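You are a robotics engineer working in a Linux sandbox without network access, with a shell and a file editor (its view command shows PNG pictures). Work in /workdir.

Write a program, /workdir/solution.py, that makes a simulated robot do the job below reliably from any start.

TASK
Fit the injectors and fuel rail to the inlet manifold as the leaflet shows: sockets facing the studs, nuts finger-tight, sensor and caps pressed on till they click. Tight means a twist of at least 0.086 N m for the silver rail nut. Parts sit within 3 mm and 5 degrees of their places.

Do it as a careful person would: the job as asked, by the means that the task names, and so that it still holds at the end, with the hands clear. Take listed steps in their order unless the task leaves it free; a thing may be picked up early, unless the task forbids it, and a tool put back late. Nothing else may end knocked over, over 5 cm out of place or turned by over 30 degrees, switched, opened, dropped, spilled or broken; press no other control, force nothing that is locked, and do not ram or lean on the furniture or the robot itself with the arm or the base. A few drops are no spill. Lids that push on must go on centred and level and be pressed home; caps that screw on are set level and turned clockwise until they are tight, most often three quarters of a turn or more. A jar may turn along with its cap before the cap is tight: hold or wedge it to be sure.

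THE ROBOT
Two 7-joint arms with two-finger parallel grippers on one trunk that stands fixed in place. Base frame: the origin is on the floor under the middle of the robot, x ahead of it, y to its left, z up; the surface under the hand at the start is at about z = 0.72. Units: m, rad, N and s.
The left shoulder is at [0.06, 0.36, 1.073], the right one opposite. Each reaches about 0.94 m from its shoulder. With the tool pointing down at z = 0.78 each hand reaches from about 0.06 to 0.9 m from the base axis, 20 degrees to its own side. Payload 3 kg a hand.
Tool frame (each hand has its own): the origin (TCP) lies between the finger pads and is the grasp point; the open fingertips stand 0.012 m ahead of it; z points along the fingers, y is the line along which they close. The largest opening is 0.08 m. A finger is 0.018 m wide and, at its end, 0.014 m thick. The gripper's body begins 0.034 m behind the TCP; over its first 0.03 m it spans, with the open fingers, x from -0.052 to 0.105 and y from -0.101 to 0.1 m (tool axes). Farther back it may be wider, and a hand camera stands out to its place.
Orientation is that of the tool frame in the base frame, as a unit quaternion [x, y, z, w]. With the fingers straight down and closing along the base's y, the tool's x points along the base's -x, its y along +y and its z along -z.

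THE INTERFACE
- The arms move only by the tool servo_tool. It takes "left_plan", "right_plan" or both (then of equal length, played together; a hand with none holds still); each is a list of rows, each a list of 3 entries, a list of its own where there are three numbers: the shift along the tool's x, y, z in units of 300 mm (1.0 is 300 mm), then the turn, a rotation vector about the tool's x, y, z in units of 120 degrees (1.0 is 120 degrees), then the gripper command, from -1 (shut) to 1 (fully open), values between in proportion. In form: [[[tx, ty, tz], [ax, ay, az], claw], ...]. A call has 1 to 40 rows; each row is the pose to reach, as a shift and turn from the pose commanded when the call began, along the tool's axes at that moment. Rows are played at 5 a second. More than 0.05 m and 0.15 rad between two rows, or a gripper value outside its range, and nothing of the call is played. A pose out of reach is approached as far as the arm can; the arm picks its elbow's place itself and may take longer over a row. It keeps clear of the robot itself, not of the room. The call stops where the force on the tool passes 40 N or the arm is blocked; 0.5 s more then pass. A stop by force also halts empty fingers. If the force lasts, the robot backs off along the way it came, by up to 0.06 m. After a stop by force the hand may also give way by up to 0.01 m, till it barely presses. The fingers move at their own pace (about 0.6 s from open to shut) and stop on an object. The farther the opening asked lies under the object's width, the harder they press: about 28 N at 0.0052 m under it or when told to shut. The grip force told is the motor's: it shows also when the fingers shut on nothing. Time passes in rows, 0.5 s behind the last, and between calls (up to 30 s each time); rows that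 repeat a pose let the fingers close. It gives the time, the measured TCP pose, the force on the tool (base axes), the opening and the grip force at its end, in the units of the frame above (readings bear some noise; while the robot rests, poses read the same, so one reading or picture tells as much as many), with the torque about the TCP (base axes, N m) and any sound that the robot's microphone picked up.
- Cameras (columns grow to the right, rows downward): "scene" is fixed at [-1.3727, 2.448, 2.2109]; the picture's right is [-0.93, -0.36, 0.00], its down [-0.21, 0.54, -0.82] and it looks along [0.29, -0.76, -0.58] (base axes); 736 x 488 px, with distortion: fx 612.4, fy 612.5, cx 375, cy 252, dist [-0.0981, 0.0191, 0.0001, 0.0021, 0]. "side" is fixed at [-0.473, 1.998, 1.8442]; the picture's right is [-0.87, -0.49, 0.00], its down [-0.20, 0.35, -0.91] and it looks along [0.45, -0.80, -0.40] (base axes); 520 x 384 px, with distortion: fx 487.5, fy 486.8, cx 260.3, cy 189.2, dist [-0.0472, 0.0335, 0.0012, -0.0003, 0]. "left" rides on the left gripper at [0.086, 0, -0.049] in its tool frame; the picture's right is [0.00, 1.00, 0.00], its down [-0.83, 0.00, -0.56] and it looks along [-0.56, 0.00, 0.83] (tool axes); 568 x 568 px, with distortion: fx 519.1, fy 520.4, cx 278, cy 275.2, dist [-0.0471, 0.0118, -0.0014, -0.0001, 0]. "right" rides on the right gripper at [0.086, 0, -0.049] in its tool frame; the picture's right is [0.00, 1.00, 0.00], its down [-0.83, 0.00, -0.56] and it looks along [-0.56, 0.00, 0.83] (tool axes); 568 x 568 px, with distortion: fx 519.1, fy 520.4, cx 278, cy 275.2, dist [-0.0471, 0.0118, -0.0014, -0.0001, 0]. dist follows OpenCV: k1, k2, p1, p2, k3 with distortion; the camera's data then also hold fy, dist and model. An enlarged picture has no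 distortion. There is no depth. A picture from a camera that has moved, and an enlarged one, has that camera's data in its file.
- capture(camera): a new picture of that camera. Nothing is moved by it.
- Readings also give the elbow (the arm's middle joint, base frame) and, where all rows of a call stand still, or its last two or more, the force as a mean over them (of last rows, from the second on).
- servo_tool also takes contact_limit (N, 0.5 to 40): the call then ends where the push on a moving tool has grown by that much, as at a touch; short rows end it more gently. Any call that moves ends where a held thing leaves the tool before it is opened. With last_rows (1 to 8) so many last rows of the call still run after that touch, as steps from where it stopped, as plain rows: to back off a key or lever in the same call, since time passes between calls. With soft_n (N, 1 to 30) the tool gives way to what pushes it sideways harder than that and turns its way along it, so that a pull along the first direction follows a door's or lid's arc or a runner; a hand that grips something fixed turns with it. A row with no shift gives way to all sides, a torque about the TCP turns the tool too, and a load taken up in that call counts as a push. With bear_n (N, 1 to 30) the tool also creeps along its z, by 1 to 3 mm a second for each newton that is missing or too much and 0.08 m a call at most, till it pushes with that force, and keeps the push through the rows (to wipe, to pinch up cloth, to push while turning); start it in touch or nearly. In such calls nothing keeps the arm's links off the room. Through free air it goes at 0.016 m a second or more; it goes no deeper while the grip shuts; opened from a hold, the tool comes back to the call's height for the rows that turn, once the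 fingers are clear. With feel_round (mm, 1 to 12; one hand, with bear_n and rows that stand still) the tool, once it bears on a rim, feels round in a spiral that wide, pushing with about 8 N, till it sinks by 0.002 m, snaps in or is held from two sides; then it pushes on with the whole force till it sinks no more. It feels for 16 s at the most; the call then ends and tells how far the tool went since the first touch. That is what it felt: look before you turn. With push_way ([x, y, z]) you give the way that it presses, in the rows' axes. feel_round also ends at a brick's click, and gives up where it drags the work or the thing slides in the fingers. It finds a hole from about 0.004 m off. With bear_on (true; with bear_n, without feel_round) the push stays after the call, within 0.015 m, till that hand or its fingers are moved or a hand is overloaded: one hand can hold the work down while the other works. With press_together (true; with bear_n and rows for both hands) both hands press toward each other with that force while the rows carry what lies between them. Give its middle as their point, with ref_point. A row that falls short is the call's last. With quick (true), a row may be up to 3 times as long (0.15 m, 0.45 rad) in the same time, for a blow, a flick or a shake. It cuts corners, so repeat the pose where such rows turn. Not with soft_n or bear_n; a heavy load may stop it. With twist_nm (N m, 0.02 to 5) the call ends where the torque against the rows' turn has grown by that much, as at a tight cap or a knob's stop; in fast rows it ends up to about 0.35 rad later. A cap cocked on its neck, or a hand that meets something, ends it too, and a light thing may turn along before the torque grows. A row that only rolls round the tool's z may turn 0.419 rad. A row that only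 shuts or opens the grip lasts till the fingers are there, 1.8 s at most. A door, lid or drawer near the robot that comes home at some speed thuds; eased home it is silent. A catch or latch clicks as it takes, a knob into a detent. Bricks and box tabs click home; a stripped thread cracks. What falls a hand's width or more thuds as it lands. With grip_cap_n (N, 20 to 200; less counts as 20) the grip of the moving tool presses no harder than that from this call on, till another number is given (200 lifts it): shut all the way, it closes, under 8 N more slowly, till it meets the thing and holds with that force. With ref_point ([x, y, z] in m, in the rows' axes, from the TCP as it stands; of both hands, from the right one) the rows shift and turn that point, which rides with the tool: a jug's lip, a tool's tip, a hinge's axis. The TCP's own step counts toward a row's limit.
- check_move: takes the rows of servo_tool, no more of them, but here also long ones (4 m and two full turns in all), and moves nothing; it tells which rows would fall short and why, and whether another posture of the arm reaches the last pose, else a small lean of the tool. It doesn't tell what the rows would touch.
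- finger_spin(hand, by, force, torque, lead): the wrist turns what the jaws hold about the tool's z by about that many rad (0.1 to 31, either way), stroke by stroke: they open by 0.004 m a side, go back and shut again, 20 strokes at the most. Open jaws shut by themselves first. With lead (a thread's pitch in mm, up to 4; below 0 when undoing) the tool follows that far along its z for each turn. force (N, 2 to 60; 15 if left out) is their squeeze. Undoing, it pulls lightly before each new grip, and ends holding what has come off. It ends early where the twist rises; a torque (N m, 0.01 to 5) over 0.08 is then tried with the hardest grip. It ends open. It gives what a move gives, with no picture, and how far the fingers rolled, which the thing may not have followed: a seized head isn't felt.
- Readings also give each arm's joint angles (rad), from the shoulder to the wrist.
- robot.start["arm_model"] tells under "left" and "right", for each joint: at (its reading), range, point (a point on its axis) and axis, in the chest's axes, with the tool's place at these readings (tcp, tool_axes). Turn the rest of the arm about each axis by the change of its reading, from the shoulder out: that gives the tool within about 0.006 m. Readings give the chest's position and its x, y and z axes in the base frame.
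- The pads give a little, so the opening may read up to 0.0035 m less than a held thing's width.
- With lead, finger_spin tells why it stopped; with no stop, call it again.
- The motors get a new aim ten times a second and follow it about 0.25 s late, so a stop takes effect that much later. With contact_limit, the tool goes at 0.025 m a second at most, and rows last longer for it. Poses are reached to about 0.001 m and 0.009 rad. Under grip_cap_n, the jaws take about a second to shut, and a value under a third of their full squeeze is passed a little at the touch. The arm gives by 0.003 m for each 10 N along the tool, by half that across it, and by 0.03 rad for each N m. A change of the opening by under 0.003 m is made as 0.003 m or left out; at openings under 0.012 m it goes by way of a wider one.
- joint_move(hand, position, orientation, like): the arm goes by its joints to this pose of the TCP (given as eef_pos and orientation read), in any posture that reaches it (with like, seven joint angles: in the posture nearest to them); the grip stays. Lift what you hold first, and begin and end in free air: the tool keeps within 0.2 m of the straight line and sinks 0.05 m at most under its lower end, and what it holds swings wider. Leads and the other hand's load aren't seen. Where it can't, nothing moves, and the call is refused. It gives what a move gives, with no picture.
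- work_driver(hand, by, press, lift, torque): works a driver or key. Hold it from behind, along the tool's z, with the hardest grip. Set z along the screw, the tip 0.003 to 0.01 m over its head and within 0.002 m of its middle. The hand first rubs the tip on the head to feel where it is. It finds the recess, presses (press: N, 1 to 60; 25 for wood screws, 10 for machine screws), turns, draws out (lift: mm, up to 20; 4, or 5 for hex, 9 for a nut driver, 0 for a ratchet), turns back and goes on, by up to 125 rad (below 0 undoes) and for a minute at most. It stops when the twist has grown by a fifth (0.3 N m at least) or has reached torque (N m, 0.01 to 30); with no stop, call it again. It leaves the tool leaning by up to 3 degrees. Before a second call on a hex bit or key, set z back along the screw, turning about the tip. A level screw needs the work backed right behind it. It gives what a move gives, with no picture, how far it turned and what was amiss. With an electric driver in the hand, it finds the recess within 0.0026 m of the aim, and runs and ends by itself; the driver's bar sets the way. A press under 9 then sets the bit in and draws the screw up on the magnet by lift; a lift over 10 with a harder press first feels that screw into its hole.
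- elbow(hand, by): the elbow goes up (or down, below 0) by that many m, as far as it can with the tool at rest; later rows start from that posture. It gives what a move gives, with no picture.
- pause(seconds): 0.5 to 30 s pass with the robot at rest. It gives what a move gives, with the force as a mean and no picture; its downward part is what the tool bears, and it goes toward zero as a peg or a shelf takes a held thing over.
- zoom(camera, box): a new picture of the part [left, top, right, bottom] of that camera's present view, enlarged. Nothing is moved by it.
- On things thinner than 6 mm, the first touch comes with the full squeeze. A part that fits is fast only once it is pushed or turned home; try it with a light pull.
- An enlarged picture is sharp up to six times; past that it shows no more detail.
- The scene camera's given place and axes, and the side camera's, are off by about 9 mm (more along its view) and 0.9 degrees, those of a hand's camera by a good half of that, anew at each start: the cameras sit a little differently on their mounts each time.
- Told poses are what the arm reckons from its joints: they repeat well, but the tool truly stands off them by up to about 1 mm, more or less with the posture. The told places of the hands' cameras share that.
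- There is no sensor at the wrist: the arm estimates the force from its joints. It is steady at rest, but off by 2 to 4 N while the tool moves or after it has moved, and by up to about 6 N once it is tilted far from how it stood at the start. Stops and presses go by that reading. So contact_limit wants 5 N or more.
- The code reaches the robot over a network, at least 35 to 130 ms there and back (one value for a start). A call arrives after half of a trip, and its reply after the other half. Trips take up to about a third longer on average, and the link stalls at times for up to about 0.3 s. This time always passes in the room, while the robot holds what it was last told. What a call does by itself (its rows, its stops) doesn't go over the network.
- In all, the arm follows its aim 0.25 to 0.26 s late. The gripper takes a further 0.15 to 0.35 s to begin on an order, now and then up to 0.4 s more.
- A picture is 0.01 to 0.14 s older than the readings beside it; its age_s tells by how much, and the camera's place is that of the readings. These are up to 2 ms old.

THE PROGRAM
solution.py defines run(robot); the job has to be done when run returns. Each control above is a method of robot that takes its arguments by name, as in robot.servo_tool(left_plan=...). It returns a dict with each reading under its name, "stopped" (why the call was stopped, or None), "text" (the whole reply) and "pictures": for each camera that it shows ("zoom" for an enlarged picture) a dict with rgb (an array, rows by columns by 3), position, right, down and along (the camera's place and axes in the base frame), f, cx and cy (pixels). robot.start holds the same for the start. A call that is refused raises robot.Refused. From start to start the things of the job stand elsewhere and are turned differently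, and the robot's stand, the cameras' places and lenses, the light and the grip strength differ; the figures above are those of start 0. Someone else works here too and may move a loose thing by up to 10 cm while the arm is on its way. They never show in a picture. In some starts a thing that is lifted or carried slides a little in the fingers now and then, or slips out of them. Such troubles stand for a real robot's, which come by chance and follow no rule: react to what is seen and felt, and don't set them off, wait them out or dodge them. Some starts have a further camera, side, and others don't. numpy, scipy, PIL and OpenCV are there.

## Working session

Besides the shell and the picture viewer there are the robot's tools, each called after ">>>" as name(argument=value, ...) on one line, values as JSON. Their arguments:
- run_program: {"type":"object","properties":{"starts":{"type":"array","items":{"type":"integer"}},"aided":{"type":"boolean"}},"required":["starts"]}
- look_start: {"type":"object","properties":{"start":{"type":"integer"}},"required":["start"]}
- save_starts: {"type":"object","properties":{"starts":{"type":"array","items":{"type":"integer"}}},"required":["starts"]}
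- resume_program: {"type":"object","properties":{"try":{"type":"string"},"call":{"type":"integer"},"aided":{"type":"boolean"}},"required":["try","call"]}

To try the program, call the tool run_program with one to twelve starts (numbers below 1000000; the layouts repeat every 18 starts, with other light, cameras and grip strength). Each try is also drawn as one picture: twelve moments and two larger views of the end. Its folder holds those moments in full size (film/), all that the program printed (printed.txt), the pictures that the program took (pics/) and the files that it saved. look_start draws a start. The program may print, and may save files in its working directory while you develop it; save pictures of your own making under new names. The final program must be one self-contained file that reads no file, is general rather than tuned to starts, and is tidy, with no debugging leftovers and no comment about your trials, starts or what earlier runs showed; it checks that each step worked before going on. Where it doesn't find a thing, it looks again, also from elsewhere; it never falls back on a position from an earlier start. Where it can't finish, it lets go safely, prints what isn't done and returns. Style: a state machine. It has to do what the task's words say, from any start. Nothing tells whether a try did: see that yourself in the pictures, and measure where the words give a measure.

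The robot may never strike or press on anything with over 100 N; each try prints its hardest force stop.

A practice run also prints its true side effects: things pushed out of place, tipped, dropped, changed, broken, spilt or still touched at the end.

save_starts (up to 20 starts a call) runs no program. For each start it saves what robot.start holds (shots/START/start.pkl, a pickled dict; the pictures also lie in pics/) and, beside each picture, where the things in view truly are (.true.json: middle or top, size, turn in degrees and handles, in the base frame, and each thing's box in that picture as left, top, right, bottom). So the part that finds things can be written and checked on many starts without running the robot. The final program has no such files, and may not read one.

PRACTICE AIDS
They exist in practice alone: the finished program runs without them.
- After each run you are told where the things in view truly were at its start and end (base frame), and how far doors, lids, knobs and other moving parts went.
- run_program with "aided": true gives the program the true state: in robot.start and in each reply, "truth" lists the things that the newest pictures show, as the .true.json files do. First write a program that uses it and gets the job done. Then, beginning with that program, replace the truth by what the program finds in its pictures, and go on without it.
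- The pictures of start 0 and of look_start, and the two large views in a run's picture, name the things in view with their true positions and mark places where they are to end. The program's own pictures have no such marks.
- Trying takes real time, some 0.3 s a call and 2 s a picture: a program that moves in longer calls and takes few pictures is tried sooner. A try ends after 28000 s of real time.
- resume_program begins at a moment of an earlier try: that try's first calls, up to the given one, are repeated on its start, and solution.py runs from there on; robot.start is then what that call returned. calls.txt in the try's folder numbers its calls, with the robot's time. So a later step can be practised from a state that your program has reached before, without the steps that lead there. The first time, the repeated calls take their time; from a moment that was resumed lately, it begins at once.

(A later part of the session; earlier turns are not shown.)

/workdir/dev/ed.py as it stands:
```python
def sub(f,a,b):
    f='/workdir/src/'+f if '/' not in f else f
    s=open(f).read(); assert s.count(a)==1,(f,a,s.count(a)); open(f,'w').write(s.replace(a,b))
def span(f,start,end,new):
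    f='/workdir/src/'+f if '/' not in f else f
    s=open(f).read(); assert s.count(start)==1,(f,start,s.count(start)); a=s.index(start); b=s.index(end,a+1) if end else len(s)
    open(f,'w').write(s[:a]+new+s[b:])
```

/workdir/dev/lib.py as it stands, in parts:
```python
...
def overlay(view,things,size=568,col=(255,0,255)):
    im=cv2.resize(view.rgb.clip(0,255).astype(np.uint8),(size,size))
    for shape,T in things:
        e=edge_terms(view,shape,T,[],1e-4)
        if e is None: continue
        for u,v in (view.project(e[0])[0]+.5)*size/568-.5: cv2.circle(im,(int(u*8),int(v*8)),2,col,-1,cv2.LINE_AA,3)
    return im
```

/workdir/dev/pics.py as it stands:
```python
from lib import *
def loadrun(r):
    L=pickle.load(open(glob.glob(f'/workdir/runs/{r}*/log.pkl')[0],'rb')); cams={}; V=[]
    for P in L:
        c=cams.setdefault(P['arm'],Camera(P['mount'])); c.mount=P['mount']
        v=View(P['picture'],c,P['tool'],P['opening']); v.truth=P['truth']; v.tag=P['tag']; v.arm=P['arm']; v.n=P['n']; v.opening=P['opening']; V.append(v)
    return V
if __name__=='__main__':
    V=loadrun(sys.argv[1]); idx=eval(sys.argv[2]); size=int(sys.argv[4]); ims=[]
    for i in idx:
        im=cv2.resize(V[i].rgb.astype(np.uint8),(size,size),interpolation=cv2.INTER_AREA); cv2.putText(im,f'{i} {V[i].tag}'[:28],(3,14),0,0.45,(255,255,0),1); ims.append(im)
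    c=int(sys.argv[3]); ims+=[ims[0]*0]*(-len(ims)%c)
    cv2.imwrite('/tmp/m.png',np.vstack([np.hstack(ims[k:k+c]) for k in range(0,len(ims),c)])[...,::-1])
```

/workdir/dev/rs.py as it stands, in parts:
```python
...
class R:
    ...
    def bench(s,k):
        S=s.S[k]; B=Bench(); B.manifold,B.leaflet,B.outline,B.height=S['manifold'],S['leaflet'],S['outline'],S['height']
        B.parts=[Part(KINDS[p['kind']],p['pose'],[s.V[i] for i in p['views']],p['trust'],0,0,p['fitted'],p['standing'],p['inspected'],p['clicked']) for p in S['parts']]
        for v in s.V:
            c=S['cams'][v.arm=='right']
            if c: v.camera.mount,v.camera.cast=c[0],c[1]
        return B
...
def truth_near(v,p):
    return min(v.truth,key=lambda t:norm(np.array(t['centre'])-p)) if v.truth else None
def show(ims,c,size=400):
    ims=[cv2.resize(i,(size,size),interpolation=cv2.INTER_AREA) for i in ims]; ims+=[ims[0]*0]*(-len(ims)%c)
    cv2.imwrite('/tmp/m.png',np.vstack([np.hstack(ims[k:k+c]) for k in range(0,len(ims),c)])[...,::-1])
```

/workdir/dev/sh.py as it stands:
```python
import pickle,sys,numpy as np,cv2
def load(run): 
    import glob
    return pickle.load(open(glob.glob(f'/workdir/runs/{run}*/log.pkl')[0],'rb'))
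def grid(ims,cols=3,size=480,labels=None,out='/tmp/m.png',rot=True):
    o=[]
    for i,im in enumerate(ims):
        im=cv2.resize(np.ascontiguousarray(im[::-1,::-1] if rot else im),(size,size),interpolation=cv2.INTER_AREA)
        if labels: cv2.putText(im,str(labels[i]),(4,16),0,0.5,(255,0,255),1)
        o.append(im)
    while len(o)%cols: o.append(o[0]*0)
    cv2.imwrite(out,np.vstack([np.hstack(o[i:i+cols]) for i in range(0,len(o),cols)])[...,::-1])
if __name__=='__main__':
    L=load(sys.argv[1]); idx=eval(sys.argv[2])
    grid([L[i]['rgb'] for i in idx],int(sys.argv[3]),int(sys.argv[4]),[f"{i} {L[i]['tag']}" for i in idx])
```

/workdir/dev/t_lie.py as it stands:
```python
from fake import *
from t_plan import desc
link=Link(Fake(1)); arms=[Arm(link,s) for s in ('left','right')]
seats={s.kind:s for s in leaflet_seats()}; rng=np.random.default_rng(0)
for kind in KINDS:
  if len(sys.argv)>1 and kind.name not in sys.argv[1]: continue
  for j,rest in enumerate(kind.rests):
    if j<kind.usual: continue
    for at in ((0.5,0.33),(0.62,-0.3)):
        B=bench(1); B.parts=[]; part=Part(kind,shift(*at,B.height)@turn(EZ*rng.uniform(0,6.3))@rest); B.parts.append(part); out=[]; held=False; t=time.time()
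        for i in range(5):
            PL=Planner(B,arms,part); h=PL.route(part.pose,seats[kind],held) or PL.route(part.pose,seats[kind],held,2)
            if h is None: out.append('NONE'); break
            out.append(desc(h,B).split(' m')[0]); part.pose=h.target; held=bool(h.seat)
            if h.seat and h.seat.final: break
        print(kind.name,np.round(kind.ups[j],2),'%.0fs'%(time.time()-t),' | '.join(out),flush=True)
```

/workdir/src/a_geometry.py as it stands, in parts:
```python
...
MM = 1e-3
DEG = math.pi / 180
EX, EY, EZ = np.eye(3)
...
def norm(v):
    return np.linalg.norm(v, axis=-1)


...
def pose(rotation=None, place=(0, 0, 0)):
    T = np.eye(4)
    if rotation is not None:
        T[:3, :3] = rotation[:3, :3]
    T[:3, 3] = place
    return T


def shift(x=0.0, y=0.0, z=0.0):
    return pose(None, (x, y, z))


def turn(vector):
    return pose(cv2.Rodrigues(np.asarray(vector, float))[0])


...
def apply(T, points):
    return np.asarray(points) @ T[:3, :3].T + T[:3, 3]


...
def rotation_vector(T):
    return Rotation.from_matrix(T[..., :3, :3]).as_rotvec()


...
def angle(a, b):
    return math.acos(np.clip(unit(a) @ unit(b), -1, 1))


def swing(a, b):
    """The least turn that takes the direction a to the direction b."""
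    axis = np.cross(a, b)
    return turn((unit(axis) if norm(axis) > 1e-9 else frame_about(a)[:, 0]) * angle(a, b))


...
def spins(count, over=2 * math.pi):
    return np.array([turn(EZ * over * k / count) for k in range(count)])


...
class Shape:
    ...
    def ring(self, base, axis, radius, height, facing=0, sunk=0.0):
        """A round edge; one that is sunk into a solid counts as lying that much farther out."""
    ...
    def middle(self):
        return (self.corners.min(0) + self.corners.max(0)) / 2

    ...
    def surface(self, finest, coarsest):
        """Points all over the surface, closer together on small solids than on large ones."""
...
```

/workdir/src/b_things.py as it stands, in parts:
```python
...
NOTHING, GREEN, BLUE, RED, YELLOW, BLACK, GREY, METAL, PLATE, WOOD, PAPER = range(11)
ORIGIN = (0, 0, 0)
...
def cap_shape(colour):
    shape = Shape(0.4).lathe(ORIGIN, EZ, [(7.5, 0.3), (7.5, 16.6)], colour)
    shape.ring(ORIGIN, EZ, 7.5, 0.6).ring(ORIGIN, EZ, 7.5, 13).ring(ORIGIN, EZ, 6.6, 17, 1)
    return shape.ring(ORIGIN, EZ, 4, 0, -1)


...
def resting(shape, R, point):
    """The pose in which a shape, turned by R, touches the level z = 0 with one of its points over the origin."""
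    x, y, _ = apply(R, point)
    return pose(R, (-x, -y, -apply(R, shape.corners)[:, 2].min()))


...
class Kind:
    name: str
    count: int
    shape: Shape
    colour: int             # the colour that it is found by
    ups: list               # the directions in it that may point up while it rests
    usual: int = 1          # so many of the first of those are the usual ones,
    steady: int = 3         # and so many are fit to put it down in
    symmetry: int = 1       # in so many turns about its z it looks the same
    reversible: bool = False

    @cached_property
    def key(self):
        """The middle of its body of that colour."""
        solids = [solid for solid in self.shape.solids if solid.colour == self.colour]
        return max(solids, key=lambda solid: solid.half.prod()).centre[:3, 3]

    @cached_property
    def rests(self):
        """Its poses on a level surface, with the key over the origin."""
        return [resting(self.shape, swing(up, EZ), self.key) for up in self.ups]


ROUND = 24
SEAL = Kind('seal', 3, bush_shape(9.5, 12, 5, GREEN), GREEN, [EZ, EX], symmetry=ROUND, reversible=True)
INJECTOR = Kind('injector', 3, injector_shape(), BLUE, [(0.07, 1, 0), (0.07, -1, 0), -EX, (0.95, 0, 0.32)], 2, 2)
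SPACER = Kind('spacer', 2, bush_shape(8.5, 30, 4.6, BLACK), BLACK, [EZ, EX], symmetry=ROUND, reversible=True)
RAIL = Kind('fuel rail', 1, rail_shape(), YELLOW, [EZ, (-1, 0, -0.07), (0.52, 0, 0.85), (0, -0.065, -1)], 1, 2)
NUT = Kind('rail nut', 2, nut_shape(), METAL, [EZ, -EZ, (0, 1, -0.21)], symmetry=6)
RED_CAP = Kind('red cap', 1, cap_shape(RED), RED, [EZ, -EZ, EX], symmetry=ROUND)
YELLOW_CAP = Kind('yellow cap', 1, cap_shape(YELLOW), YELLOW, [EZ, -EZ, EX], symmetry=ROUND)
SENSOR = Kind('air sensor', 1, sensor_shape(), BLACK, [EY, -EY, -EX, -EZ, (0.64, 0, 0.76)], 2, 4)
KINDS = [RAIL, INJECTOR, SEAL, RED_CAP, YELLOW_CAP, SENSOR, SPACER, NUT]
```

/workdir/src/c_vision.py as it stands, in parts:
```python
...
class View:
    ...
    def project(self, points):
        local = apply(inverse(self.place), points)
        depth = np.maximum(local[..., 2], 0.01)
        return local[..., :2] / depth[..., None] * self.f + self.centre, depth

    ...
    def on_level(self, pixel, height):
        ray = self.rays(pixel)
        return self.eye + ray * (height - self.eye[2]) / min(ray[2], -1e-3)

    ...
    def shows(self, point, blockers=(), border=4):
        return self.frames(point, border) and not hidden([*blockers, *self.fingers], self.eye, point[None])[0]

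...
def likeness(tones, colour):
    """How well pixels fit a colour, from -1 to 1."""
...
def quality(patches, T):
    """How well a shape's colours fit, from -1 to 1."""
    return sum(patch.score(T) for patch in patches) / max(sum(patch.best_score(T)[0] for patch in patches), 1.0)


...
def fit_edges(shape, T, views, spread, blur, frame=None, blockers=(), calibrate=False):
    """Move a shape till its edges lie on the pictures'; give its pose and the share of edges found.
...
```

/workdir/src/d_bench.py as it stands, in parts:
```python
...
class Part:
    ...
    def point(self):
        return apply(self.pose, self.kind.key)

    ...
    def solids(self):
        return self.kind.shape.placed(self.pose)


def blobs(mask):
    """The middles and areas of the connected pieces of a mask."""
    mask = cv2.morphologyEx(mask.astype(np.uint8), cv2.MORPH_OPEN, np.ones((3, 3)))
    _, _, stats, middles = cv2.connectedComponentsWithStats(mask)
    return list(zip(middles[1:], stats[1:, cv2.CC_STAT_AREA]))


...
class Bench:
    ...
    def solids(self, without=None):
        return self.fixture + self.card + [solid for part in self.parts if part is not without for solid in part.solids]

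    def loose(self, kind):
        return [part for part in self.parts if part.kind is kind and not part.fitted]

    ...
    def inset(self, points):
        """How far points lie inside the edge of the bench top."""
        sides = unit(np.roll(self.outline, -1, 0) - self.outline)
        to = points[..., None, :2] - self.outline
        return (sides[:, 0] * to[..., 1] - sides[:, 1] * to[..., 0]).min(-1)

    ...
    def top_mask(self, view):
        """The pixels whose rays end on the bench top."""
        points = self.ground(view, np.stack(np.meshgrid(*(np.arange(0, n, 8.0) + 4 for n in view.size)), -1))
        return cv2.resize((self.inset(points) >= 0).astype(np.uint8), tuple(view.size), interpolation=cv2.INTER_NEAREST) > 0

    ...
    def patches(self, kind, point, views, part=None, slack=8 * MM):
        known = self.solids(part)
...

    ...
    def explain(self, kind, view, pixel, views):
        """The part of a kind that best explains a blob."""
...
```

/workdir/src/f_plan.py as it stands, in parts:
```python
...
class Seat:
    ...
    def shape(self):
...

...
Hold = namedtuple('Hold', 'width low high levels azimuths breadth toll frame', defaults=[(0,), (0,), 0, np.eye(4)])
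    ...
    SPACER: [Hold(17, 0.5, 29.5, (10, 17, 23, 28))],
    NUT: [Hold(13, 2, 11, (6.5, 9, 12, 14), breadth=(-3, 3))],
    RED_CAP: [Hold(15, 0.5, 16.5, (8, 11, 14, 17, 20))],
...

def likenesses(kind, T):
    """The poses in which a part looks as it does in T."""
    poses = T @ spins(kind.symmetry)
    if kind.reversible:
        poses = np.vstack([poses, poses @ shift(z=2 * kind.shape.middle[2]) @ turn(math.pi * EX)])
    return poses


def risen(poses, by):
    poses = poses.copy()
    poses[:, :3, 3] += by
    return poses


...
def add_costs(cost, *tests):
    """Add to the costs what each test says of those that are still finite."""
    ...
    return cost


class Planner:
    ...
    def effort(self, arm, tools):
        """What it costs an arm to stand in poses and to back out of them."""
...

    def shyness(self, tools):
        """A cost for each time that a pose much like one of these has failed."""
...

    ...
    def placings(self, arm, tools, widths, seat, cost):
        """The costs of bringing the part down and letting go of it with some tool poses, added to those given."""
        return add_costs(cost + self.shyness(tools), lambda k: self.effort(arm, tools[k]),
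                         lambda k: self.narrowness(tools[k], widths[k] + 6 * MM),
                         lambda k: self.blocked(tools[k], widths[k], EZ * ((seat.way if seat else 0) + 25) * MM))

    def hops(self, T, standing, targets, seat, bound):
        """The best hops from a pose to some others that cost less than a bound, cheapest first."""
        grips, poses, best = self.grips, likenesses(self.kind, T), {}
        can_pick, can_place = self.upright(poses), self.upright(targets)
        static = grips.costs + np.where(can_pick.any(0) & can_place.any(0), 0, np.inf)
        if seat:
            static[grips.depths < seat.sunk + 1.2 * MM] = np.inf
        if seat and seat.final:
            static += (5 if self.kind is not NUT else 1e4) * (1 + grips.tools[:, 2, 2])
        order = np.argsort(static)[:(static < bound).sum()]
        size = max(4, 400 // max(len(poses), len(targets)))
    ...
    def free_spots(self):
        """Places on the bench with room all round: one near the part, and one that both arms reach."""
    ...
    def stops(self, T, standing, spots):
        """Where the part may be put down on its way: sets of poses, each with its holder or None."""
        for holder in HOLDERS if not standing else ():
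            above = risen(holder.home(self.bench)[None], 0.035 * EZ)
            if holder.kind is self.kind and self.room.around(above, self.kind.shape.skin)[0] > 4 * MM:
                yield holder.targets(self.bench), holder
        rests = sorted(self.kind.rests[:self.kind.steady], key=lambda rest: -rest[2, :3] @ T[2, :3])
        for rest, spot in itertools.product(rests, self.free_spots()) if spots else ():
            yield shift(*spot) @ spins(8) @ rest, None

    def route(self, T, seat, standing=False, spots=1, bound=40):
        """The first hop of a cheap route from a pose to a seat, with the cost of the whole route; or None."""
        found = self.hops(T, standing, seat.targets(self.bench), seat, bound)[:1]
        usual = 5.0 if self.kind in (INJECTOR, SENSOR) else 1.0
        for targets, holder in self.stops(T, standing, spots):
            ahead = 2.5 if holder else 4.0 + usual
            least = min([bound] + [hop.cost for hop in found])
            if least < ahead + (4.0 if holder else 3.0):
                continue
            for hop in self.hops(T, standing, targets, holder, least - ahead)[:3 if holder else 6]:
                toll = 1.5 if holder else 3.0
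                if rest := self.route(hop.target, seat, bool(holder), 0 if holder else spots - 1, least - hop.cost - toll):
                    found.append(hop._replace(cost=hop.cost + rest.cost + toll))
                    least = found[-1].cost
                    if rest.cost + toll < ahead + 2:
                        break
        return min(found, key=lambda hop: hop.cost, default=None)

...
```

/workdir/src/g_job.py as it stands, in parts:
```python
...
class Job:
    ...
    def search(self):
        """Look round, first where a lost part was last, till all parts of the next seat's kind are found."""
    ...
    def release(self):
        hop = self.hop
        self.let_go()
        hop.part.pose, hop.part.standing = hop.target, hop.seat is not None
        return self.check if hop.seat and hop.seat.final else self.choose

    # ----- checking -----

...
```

View /tmp/m.png

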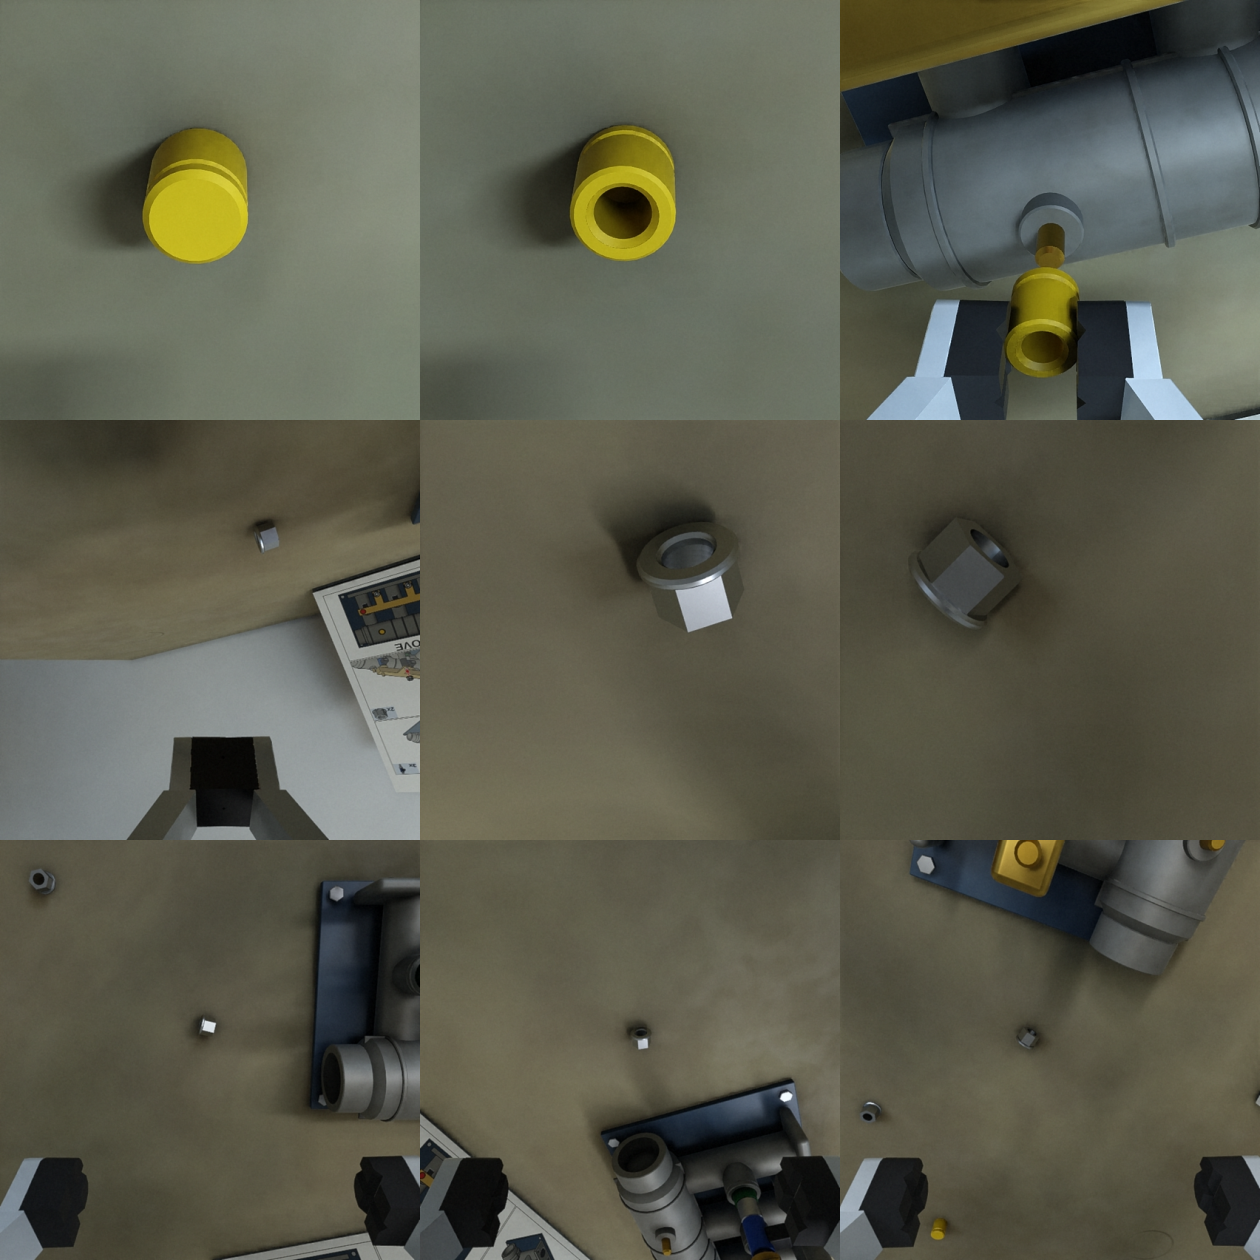

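```bash
cd /workdir; cat > /tmp/a.py <<'E'
import glob,re,collections,numpy as np
D=collections.defaultdict(list)
for f in sorted(glob.glob('runs/01[789]*/trace.txt')):
    L=open(f).read().split('\n')
    for i,l in enumerate(L):
        m=re.search(r"refit .*sharp ([\d.]+)",l)
        if m:
            k=re.search(r' [lr] (.*?) at ',L[i+1])
            if k: D[k.group(1)].append(float(m.group(1)))
for k,v in D.items(): print(k,len(v),np.percentile(v,[0,5,10,25,50,90]).round(2))
E
python3 /tmp/a.py; cat dev/lib.py; cat dev/ed.py; cat dev/fake.py
```

```text
seal 98 [0.5  0.57 0.59 0.62 0.78 0.88]
injector 93 [0.42 0.46 0.49 0.53 0.56 0.64]
spacer 28 [0.47 0.67 0.72 0.75 0.78 0.8 ]
fuel rail 15 [0.53 0.54 0.55 0.6  0.67 0.72]
rail nut 33 [0.41 0.68 0.69 0.71 0.74 0.81]
red cap 14 [0.55 0.55 0.56 0.58 0.6  0.65]
yellow cap 15 [0.43 0.44 0.46 0.54 0.63 0.67]
air sensor 24 [0.52 0.54 0.56 0.64 0.7  0.8 ]
import sys,glob,pickle,time,json; sys.path.insert(0,'/workdir/dev')
from sh import load,grid
exec(compile(''.join(open(f).read() for f in sorted(glob.glob('/workdir/src/*.py'))),'/workdir/solution.py','exec'))
np.set_printoptions(precision=2,suppress=True,linewidth=170)
NOM=pose(np.array([[0,1,0],[-0.8266,0,-0.5628],[-0.5628,0,0.8266]]).T,(0.086,0,-0.0485))
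def told(P):
    U,_,V=np.linalg.svd(np.array([P['right'],P['down'],P['along']]).T); return pose(U@V,P['position'])
def mkview(P,cams):
    P=dict(P)
    if 'dist' in P:
        K=np.array([[P['f'],0,P['cx']],[0,P['fy'],P['cy']],[0,0,1]]); K2=np.array([[504.9,0,277.7],[0,504.9,274.2],[0,0,1]])
        P['rgb']=cv2.undistort(P['rgb'],K,np.array(P['dist']),None,K2); P.update(f=504.9,cx=277.7,cy=274.2)
    v=View(P,cams[P['arm']],pose(told(P)@inverse(NOM),P['pose'][0]),P['width']); v.truth=P.get('truth'); v.arm=P['arm']; v.tag=P['tag']; v.P=P; return v
def survey(s):
    cams={n:Camera(NOM.copy()) for n in ('left','right')}
    return [mkview(P,cams) for P in pickle.load(open(sorted(glob.glob(f'/workdir/runs/0[01][901]_start{s}/log.pkl'))[-1],'rb'))]
def overlay(view,things,size=568,col=(255,0,255)):
    im=cv2.resize(view.rgb.clip(0,255).astype(np.uint8),(size,size))
    for shape,T in things:
        e=edge_terms(view,shape,T,[],1e-4)
        if e is None: continue
        for u,v in (view.project(e[0])[0]+.5)*size/568-.5: cv2.circle(im,(int(u*8),int(v*8)),2,col,-1,cv2.LINE_AA,3)
    return im
def sub(f,a,b):
    f='/workdir/src/'+f if '/' not in f else f
    s=open(f).read(); assert s.count(a)==1,(f,a,s.count(a)); open(f,'w').write(s.replace(a,b))
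def span(f,start,end,new):
    f='/workdir/src/'+f if '/' not in f else f
    s=open(f).read(); assert s.count(start)==1,(f,start,s.count(start)); a=s.index(start); b=s.index(end,a+1) if end else len(s)
    open(f,'w').write(s[:a]+new+s[b:])
from lib import *
class Fake:
    class Refused(Exception): pass
    def __init__(s,n): s.start=pickle.load(open(f'/workdir/shots/{n}/start.pkl','rb'))
def bench(n):
    B=Bench(); parts,B.manifold,B.leaflet,B.outline=pickle.load(open(f'/tmp/bench{n}.pk','rb')); B.height=B.manifold[2,3]
    B.parts=[Part(KINDS[k],T) for k,T in parts]; return B
if __name__=='__main__':
    link=Link(Fake(0)); B=bench(0)
    for n in ('left','right'):
        arm=Arm(link,n); arm.camera=Camera(NOM)
        for s,h in ((35,-65),(5,-10),(45,0),(35,65)):
            t=time.time(); T=arm.viewpoint(apply(B.manifold,(0.01,0,0.06)),(0.3,0.38,0.46),s*DEG,h*DEG,B); t1=time.time()
            q,c=arm.chain.solve(T[None]); room=Room(B); t2=time.time()
            p=next(arm.ways(T,q[0],B)); t3=time.time(); ok=arm.has_room(p,room,None,.08); t4=time.time(); qq=arm.chain.follow(arm.joints,p)
            print(n,T[:3,3],(T@NOM)[:3,2],q[0],c,len(p),ok,None if qq is None else (qq[-1],arm.chain.strain(qq[-1:])),np.diff([t,t1,t2,t3,t4,time.time()]))
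```

```bash
cd /workdir; cat > /tmp/a.py <<'E'
from rs import *
r=R('019_start4'); ims=[]
for k in (151,154,157,160):
    B=r.bench(k); views=r.V[r.S[k]['pics']:r.S[k]['pics']+2]
    part=min(B.loose(NUT),key=lambda p:norm(p.point[:2]-truth_near(views[0],views[0].on_level(np.array([284.,284]),.726))['centre'][:2]))
    t=truth_near(views[0],part.point); print(k,t,part.point*1e3,part.pose[2,:3])
    t0=time.time(); out=[]
    for rest in NUT.rests:
        for spin in spins(1 if abs(rest[2,2])>.99 else 12):
            T=shift(*part.point[:2],B.height)@spin@rest
            T,f=fit_edges(NUT.shape,T,views,(8,8,.3,0,0,15),4*MM)
            out.append((f,T))
    out.sort(key=lambda e:-e[0]); print(time.time()-t0,[(round(f,2),T[2,2].round(1)) for f,T in out[:8]])
    T=out[0][1]; print((apply(T,NUT.shape.middle)-t['centre'])*1e3,quality(B.patches(NUT,apply(T,NUT.key),views,part),T))
    ims+=[overlay(v,[(NUT.shape,T)]) for v in views]
show(ims,4,320)
E
./py /tmp/a.py
```

```text
151 {'name': 'silver rail nut', 'centre': [0.618, -0.042, 0.727], 'size': [0.017, 0.017, 0.011], 'yaw': 163.0, 'tilt': 96, 'foot_top_z': [0.716, 0.739]} [631.6  -42.89 727.51] [-0.    0.98 -0.21]
1.098998785018921 [(np.float64(0.14), np.float64(-0.2)), (np.float64(0.12), np.float64(-0.2)), (np.float64(0.1), np.float64(-0.2)), (np.float64(0.1), np.float64(-0.2)), (np.float64(0.1), np.float64(-0.2)), (np.float64(0.1), np.float64(-0.2)), (np.float64(0.1), np.float64(-0.2)), (np.float64(0.09), np.float64(-0.2))]
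[ 3.19 -1.81  0.51] 0.04624375933783427
154 {'name': 'silver rail nut', 'centre': [0.508, -0.166, 0.725], 'size': [0.017, 0.017, 0.011], 'yaw': -168.0, 'tilt': 0, 'foot_top_z': [0.72, 0.731]} [ 507.84 -165.76  726.32] [-0. -0.  1.]
0.004332304000854492 [(0.0, np.float64(1.0)), (0.0, np.float64(-1.0)), (0.0, np.float64(-0.2)), (0.0, np.float64(-0.2)), (0.0, np.float64(-0.2)), (0.0, np.float64(-0.2)), (0.0, np.float64(-0.2)), (0.0, np.float64(-0.2))]
[-0.16  0.24  0.58] 0.0
157 {'name': 'silver rail nut', 'centre': [0.618, -0.042, 0.727], 'size': [0.017, 0.017, 0.011], 'yaw': 163.0, 'tilt': 96, 'foot_top_z': [0.716, 0.739]} [616.24 -40.63 727.39] [-0.    0.98 -0.21]
1.1006278991699219 [(np.float64(0.25), np.float64(-0.2)), (np.float64(0.23), np.float64(-0.2)), (np.float64(0.18), np.float64(-1.0)), (np.float64(0.17), np.float64(-0.2)), (np.float64(0.16), np.float64(-0.2)), (np.float64(0.15), np.float64(-0.2)), (np.float64(0.15), np.float64(-0.2)), (np.float64(0.15), np.float64(-0.2))]
[-0.57 -0.59  0.79] 0.22015677167516984
160 {'name': 'silver rail nut', 'centre': [0.508, -0.166, 0.725], 'size': [0.017, 0.017, 0.011], 'yaw': -168.0, 'tilt': 0, 'foot_top_z': [0.72, 0.731]} [ 507.84 -165.76  726.32] [-0. -0.  1.]
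0.004540920257568359 [(0.0, np.float64(1.0)), (0.0, np.float64(-1.0)), (0.0, np.float64(-0.2)), (0.0, np.float64(-0.2)), (0.0, np.float64(-0.2)), (0.0, np.float64(-0.2)), (0.0, np.float64(-0.2)), (0.0, np.float64(-0.2))]
[-0.16  0.24  0.58] 0.0
```

View /tmp/m.png

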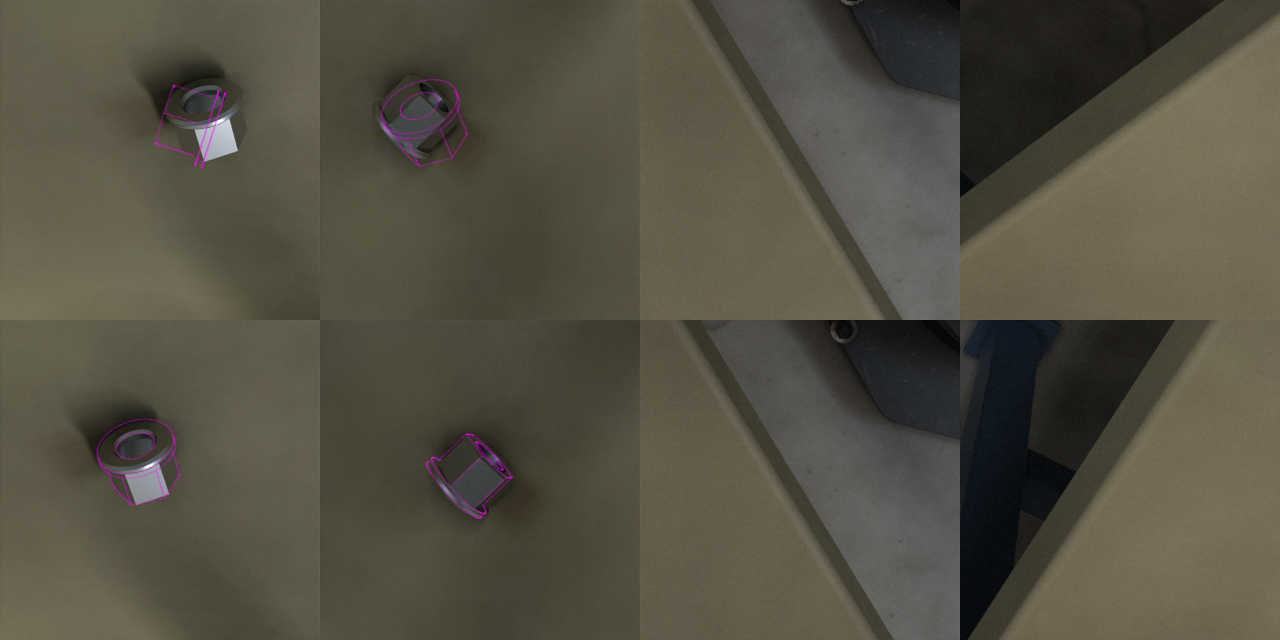

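```bash
cd /workdir; cp -r src cache/src_before_ctx6; cat > /tmp/a.py <<'E'
from rs import *
r=R('019_start4'); ims=[]
for k in (153,159):
    B=r.bench(k)
    for p in B.loose(NUT):
        print(k,p.point*1e3,p.pose[2,:3],p.trust,B.inset(p.point),len(p.views))
        for v in p.views[:1]:
            im=overlay(v,[(NUT.shape,p.pose)],568); m=B.top_mask(v); im[m^cv2.erode(m.astype(np.uint8),np.ones((3,3))).astype(bool)]=(0,255,255); ims.append(im)
print(B.outline)
show(ims,2,568)
E
./py /tmp/a.py
```

```text
153 [ 507.84 -165.76  726.32] [-0. -0.  1.] 0.7387631945787879 0.2552110069890792 1
153 [245.2  -60.88 727.4 ] [ 0.    0.98 -0.21] 0.4451067392200113 0.002107756185792618 1
159 [ 507.84 -165.76  726.32] [-0. -0.  1.] 0.7387631945787879 0.2552110069890792 1
159 [243.17 -70.23 727.43] [-0.    0.98 -0.21] 0.3372340344670417 0.0002174665647656955 1
[[ 1.05 -0.36]
 [ 1.05 -0.27]
 [ 1.05 -0.26]
 [ 1.03  0.66]
 [ 1.03  0.7 ]
 [ 0.91  0.77]
 [ 0.65  0.76]
 [ 0.62  0.76]
 [ 0.29  0.73]
 [ 0.26  0.73]
 [ 0.25  0.72]
 [ 0.24 -0.16]
 [ 0.24 -0.22]
 [ 0.24 -0.23]
 [ 0.24 -0.25]
 [ 0.24 -0.26]
 [ 0.24 -0.38]
 [ 0.24 -0.41]
 [ 0.24 -0.42]
 [ 0.88 -0.43]
 [ 0.9  -0.43]
 [ 1.03 -0.41]]
```

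View /tmp/m.png

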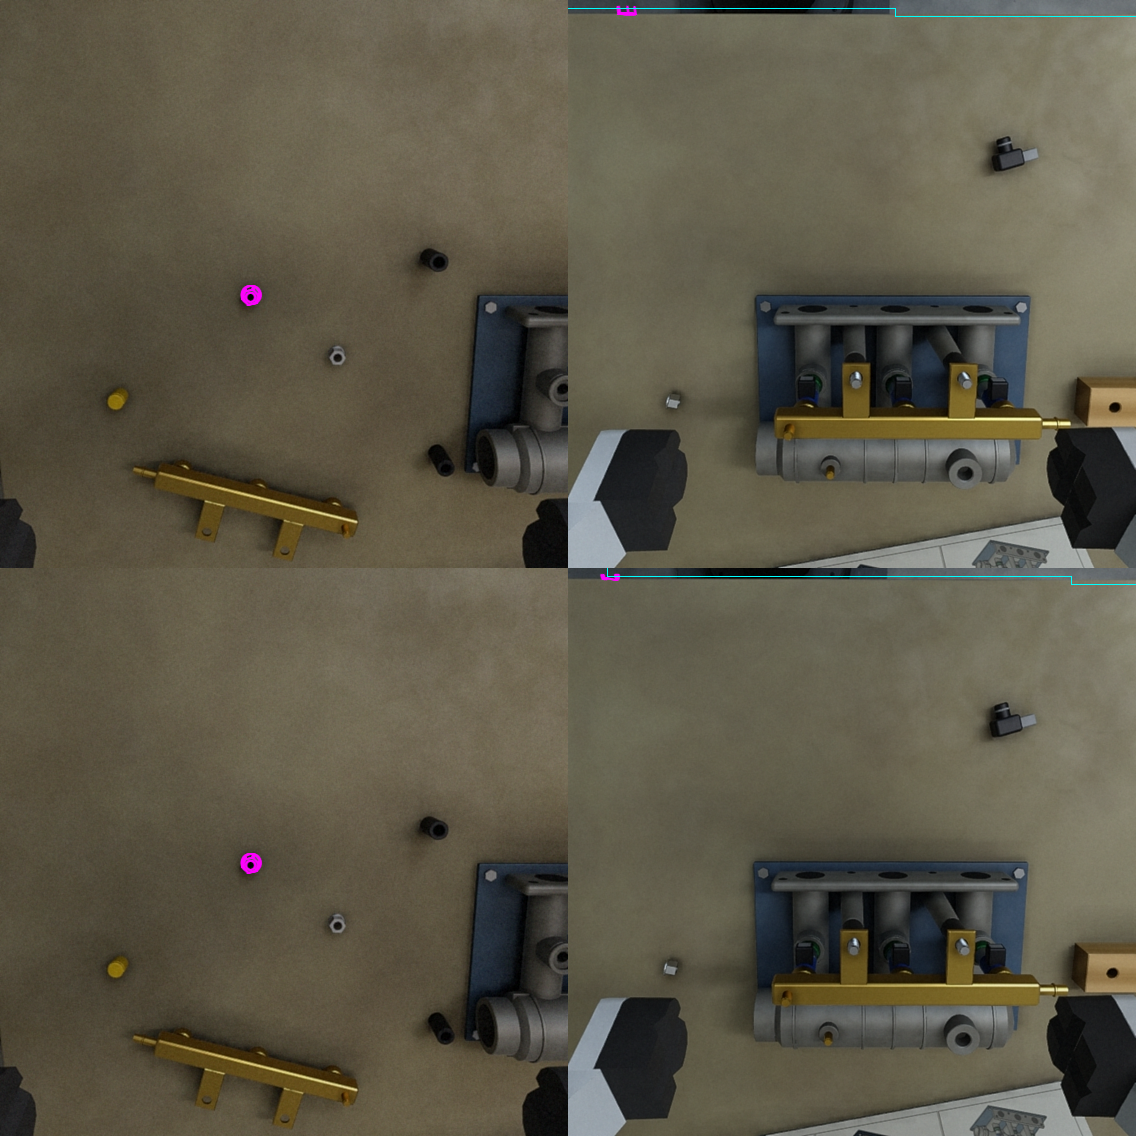

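```bash
cd /workdir; cat > /tmp/a.py <<'E'
from rs import *
r=R('019_start4'); ims=[]
B=r.bench(152); B.parts=[p for p in B.parts if not(p.kind is NUT and p.point[0]>0.6)]; P=np.array([.618,-.042,.727])
for k in range(98,137):
    v=r.V[k]
    if v.f>600 or not v.shows(P,B.solids()): continue
    px,d=v.project(P); m=likeness(v.tones,METAL)>0
    bl=[(p,a*(d/v.f/MM)**2) for p,a in blobs(m) if norm(p-px)<12*MM*v.f/d]
    out=[]
    for p,a in bl:
        e=B.explain(NUT,v,p,[v]); out.append((round(a),None if e is None else (round(e.trust,2),round(e.sharp,2),((e.point-P)*1e3).round())))
    print(k,round(float(d),2),out)
    c=np.clip(px.round().astype(int),24,543); crop=lambda a:cv2.resize(a[c[1]-24:c[1]+24,c[0]-24:c[0]+24],(192,192),interpolation=cv2.INTER_NEAREST)
    if len(ims)<24: ims+=[crop(v.rgb.astype(np.uint8)),crop(np.dstack([(likeness(v.tones,METAL)*127+127).astype(np.uint8)]*3))]
show(ims,6,192)
E
./py /tmp/a.py
```

```text
98 0.22 [(152, (np.float64(0.39), np.float64(0.39), array([14., -1.,  1.])))]
101 0.3 [(144, (np.float64(0.27), np.float64(0.43), array([-1., -1., -1.])))]
102 0.3 [(8, (np.float64(0.18), np.float64(0.35), array([-0.,  1.,  0.]))), (106, (np.float64(0.18), np.float64(0.35), array([-0.,  1.,  0.])))]
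103 0.3 [(134, (np.float64(0.21), np.float64(0.33), array([-2.,  0.,  0.])))]
104 0.51 [(148, (np.float64(0.34), np.float64(0.42), array([-3.,  1.,  0.])))]
110 0.52 [(147, (np.float64(0.51), np.float64(0.52), array([-2.,  1.,  0.])))]
113 0.3 [(144, (np.float64(0.34), np.float64(0.42), array([-2., -0.,  0.])))]
114 0.3 [(12, (np.float64(0.19), np.float64(0.36), array([0., 2., 0.]))), (101, (np.float64(0.19), np.float64(0.35), array([-0.,  2.,  0.])))]
115 0.3 [(140, (np.float64(0.29), np.float64(0.36), array([-1., -0.,  0.])))]
116 0.51 [(147, (np.float64(0.5), np.float64(0.59), array([-2.,  1.,  0.])))]
122 0.51 [(143, (np.float64(0.49), np.float64(0.54), array([3., 0., 0.])))]
125 0.3 [(144, (np.float64(0.17), np.float64(0.33), array([-1., -0., -1.])))]
126 0.3 [(18, (np.float64(0.16), np.float64(0.32), array([-2.,  0.,  0.]))), (105, (np.float64(0.14), np.float64(0.3), array([0., 1., 0.])))]
127 0.3 [(136, (np.float64(0.2), np.float64(0.3), array([-2., -0.,  0.])))]
128 0.51 [(153, (np.float64(0.52), np.float64(0.6), array([-2.,  2.,  0.])))]
133 0.3 [(118, (np.float64(0.19), np.float64(0.4), array([-2.,  4.,  0.]))), (15, (np.float64(0.09), np.float64(0.36), array([-0.,  3., -1.])))]
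```

View /tmp/m.png

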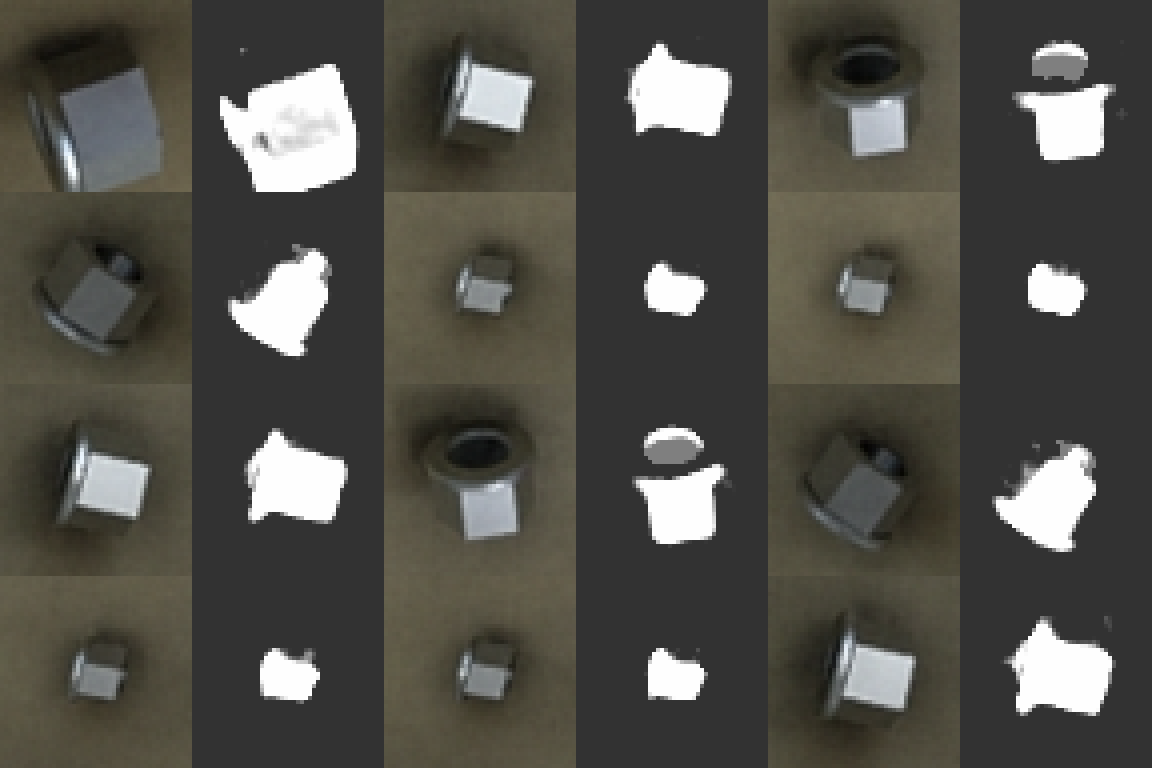

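```bash
cd /workdir; cat > /tmp/e.py <<'E'
from ed import *
# things
sub('b_things.py',"    return shape.ring(ORIGIN, EZ, 4, 0, -1)\n","    return shape.ring(ORIGIN, EZ, 4.4, 0, -1).ring(ORIGIN, EZ, 6.6, 0, -1)\n")
sub('b_things.py',"    reversible: bool = False\n","    reversible: bool = False\n    lean: float = 0         # let go so many degrees off a rest, it still falls into it\n")
sub('b_things.py',"""        return [resting(self.shape, swing(up, EZ), self.key) for up in self.ups]
""","""        return [resting(self.shape, swing(up, EZ), self.key) for up in self.ups]

    def likenesses(self, T):
        \"\"\"The poses in which it looks as it does in T.\"\"\"
        poses = T @ spins(self.symmetry)
        if self.reversible:
            poses = np.vstack([poses, poses @ shift(z=2 * self.shape.middle[2]) @ turn(math.pi * EX)])
        return poses

    def off_rest(self, T, rest):
        \"\"\"The least turn that brings it from a pose into a rest.\"\"\"
        poses = self.likenesses(T)
        return swing(apply(pose(poses[np.argmax(poses[:, 2, :3] @ rest[2, :3])]), rest[2, :3]), EZ)

    def settled(self, T, height):
        \"\"\"The pose into which it falls when it is let go just over a level surface.\"\"\"
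        by = max((self.off_rest(T, rest) for rest in self.rests), key=np.trace)
        return shift(*apply(T, self.key)[:2], height) @ resting(self.shape, by @ pose(T), self.key)

    def landings(self, rest, lean):
        \"\"\"The poses over the origin that lean off a rest by an angle.\"\"\"
        tips = [turn(lean * spin[:3, 0]) for spin in spins(4 if lean else 1)]
        sides = spins(2 if self.symmetry > 1 and abs(rest[2, 2]) < 0.9 else 1)
        return np.vstack([spins(8) @ resting(self.shape, tip @ rest @ side, self.key) for tip in tips for side in sides])
""")
sub('b_things.py',"[EZ, EX], symmetry=ROUND, reversible=True)\nINJ","[EZ, EX], symmetry=ROUND, reversible=True, lean=28)\nINJ")
sub('b_things.py',"[EZ, EX], symmetry=ROUND, reversible=True)\nRAIL","[EZ, EX], symmetry=ROUND, reversible=True, lean=12)\nRAIL")
sub('b_things.py',"(0, 1, -0.21)], symmetry=6)","(0, 1, -0.11)], symmetry=6, lean=26)")
sub('b_things.py',"RED, [EZ, -EZ, EX], symmetry=ROUND)","RED, [EZ, -EZ, EX], symmetry=ROUND, lean=18)")
sub('b_things.py',"YELLOW, [EZ, -EZ, EX], symmetry=ROUND)","YELLOW, [EZ, -EZ, EX], symmetry=ROUND, lean=18)")
sub('b_things.py',"(0.64, 0, 0.76)], 2, 4)","(0.64, 0, 0.76)], 2, 4, lean=18)")
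# plan
span('f_plan.py',"def likenesses(kind, T):","def risen(","")
sub('f_plan.py',"likenesses(self.kind, T), {}","self.kind.likenesses(T), {}")
sub('f_plan.py',"    NUT: [Hold(13, 2, 11, (6.5, 9, 12, 14), breadth=(-3, 3))],","    NUT: [Hold(13, 2, 11, (6.5, 9, 12, 14), breadth=(-3, 3)), Hold(16.5, 0.5, 10.5, (3, 5.5, 8, 11), (90,), toll=3)],")
span('f_plan.py',"        rests = sorted(self.kind.rests[:self.kind.steady]","    def route(","""        kind = self.kind
        turns = [norm(rotation_vector(kind.off_rest(T, rest))) for rest in kind.rests[:kind.steady]]
        for k, spot in itertools.product(np.argsort(turns), self.free_spots()) if spots else ():
            yield shift(*spot) @ kind.landings(kind.rests[k], kind.lean * DEG * (turns[k] > 1)), None

""")
sub('f_plan.py',"""                if rest := self.route(hop.target, seat, bool(holder), 0 if holder else spots - 1, least - hop.cost - toll):""",
"""                there = hop.target if holder else self.kind.settled(hop.target, self.bench.height)
                if rest := self.route(there, seat, bool(holder), 0 if holder else spots - 1, least - hop.cost - toll):""")
sub('f_plan.py',"        return add_costs(cost + self.shyness(tools), lambda k: self.effort(arm, tools[k]),","        cost = cost + self.shyness(tools) + 3 * np.abs(tools[:, 2, 1]) * (seat is None)\n        return add_costs(cost, lambda k: self.effort(arm, tools[k]),")
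sub('g_job.py',"""        hop.part.pose, hop.part.standing = hop.target, hop.seat is not None
""","""        hop.part.pose, hop.part.standing = hop.target, hop.seat is not None
        if hop.seat is None:
            hop.part.pose = hop.part.kind.settled(hop.target, self.bench.height)
""")
E
./py /tmp/e.py; grep -n "likenesses" src/*.py dev/*.py; sed -i 's/part.pose=h.target; held/part.pose=h.target if h.seat else kind.settled(h.target,B.height); held/' dev/t_lie.py; cd dev; time python3 t_lie.py "seal spacer rail nut red cap yellow cap air sensor"
```

```text
src/b_things.py:164:    def likenesses(self, T):
src/b_things.py:173:        poses = self.likenesses(T)
src/f_plan.py:217:        grips, poses, best = self.grips, self.kind.likenesses(T), {}
dev/t_dbg.py:5:poses=likenesses(kind,part.pose); cp=P.upright(poses); p,g=np.nonzero(cp); print('upright',len(g))
seal [1. 0. 0.] 3s l SEAT c9.7 th70 pick20 tip14
seal [1. 0. 0.] 2s r SEAT c9.1 th70 pick20 tip14
red cap [-0. -0. -1.] 0s NONE
red cap [-0. -0. -1.] 0s NONE
red cap [1. 0. 0.] 0s l SEAT c7.7 th70 pick20 tip10
red cap [1. 0. 0.] 1s r SEAT c7.0 th70 pick20 tip10
yellow cap [-0. -0. -1.] 0s NONE
yellow cap [-0. -0. -1.] 0s NONE
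yellow cap [1. 0. 0.] 0s l SEAT c7.9 th70 pick20 tip13
yellow cap [1. 0. 0.] 1s r SEAT c8.1 th70 pick20 tip13
air sensor [-1. -0. -0.] 1s l holder(35, 405) c8.1 th63 pick27 tip25 | l SEAT c2.6 th0 pick0 tip18
air sensor [-1. -0. -0.] 0s NONE
air sensor [-0. -0. -1.] 0s NONE
air sensor [-0. -0. -1.] 0s NONE
air sensor [0.64 0.   0.76] 0s l SEAT c3.0 th0 pick40 tip18
air sensor [0.64 0.   0.76] 0s r SEAT c3.3 th0 pick40 tip18
spacer [1. 0. 0.] 0s l SEAT c5.6 th63 pick27 tip16
spacer [1. 0. 0.] 0s r SEAT c6.2 th63 pick27 tip16
rail nut [-0. -0. -1.] 0s NONE
rail nut [-0. -0. -1.] 0s NONE
rail nut [ 0.    1.   -0.11] 0s l spot[0.51 0.33] c12.2 th70 pick26 tip7 | l SEAT c2.2 th0 pick0 tip3
rail nut [ 0.    1.   -0.11] 0s r spot[ 0.54 -0.3 ] c11.8 th70 pick26 tip7 | r SEAT c2.1 th0 pick0 tip3
real	0m11.992s
user	0m16.913s
sys	0m0.340s
```

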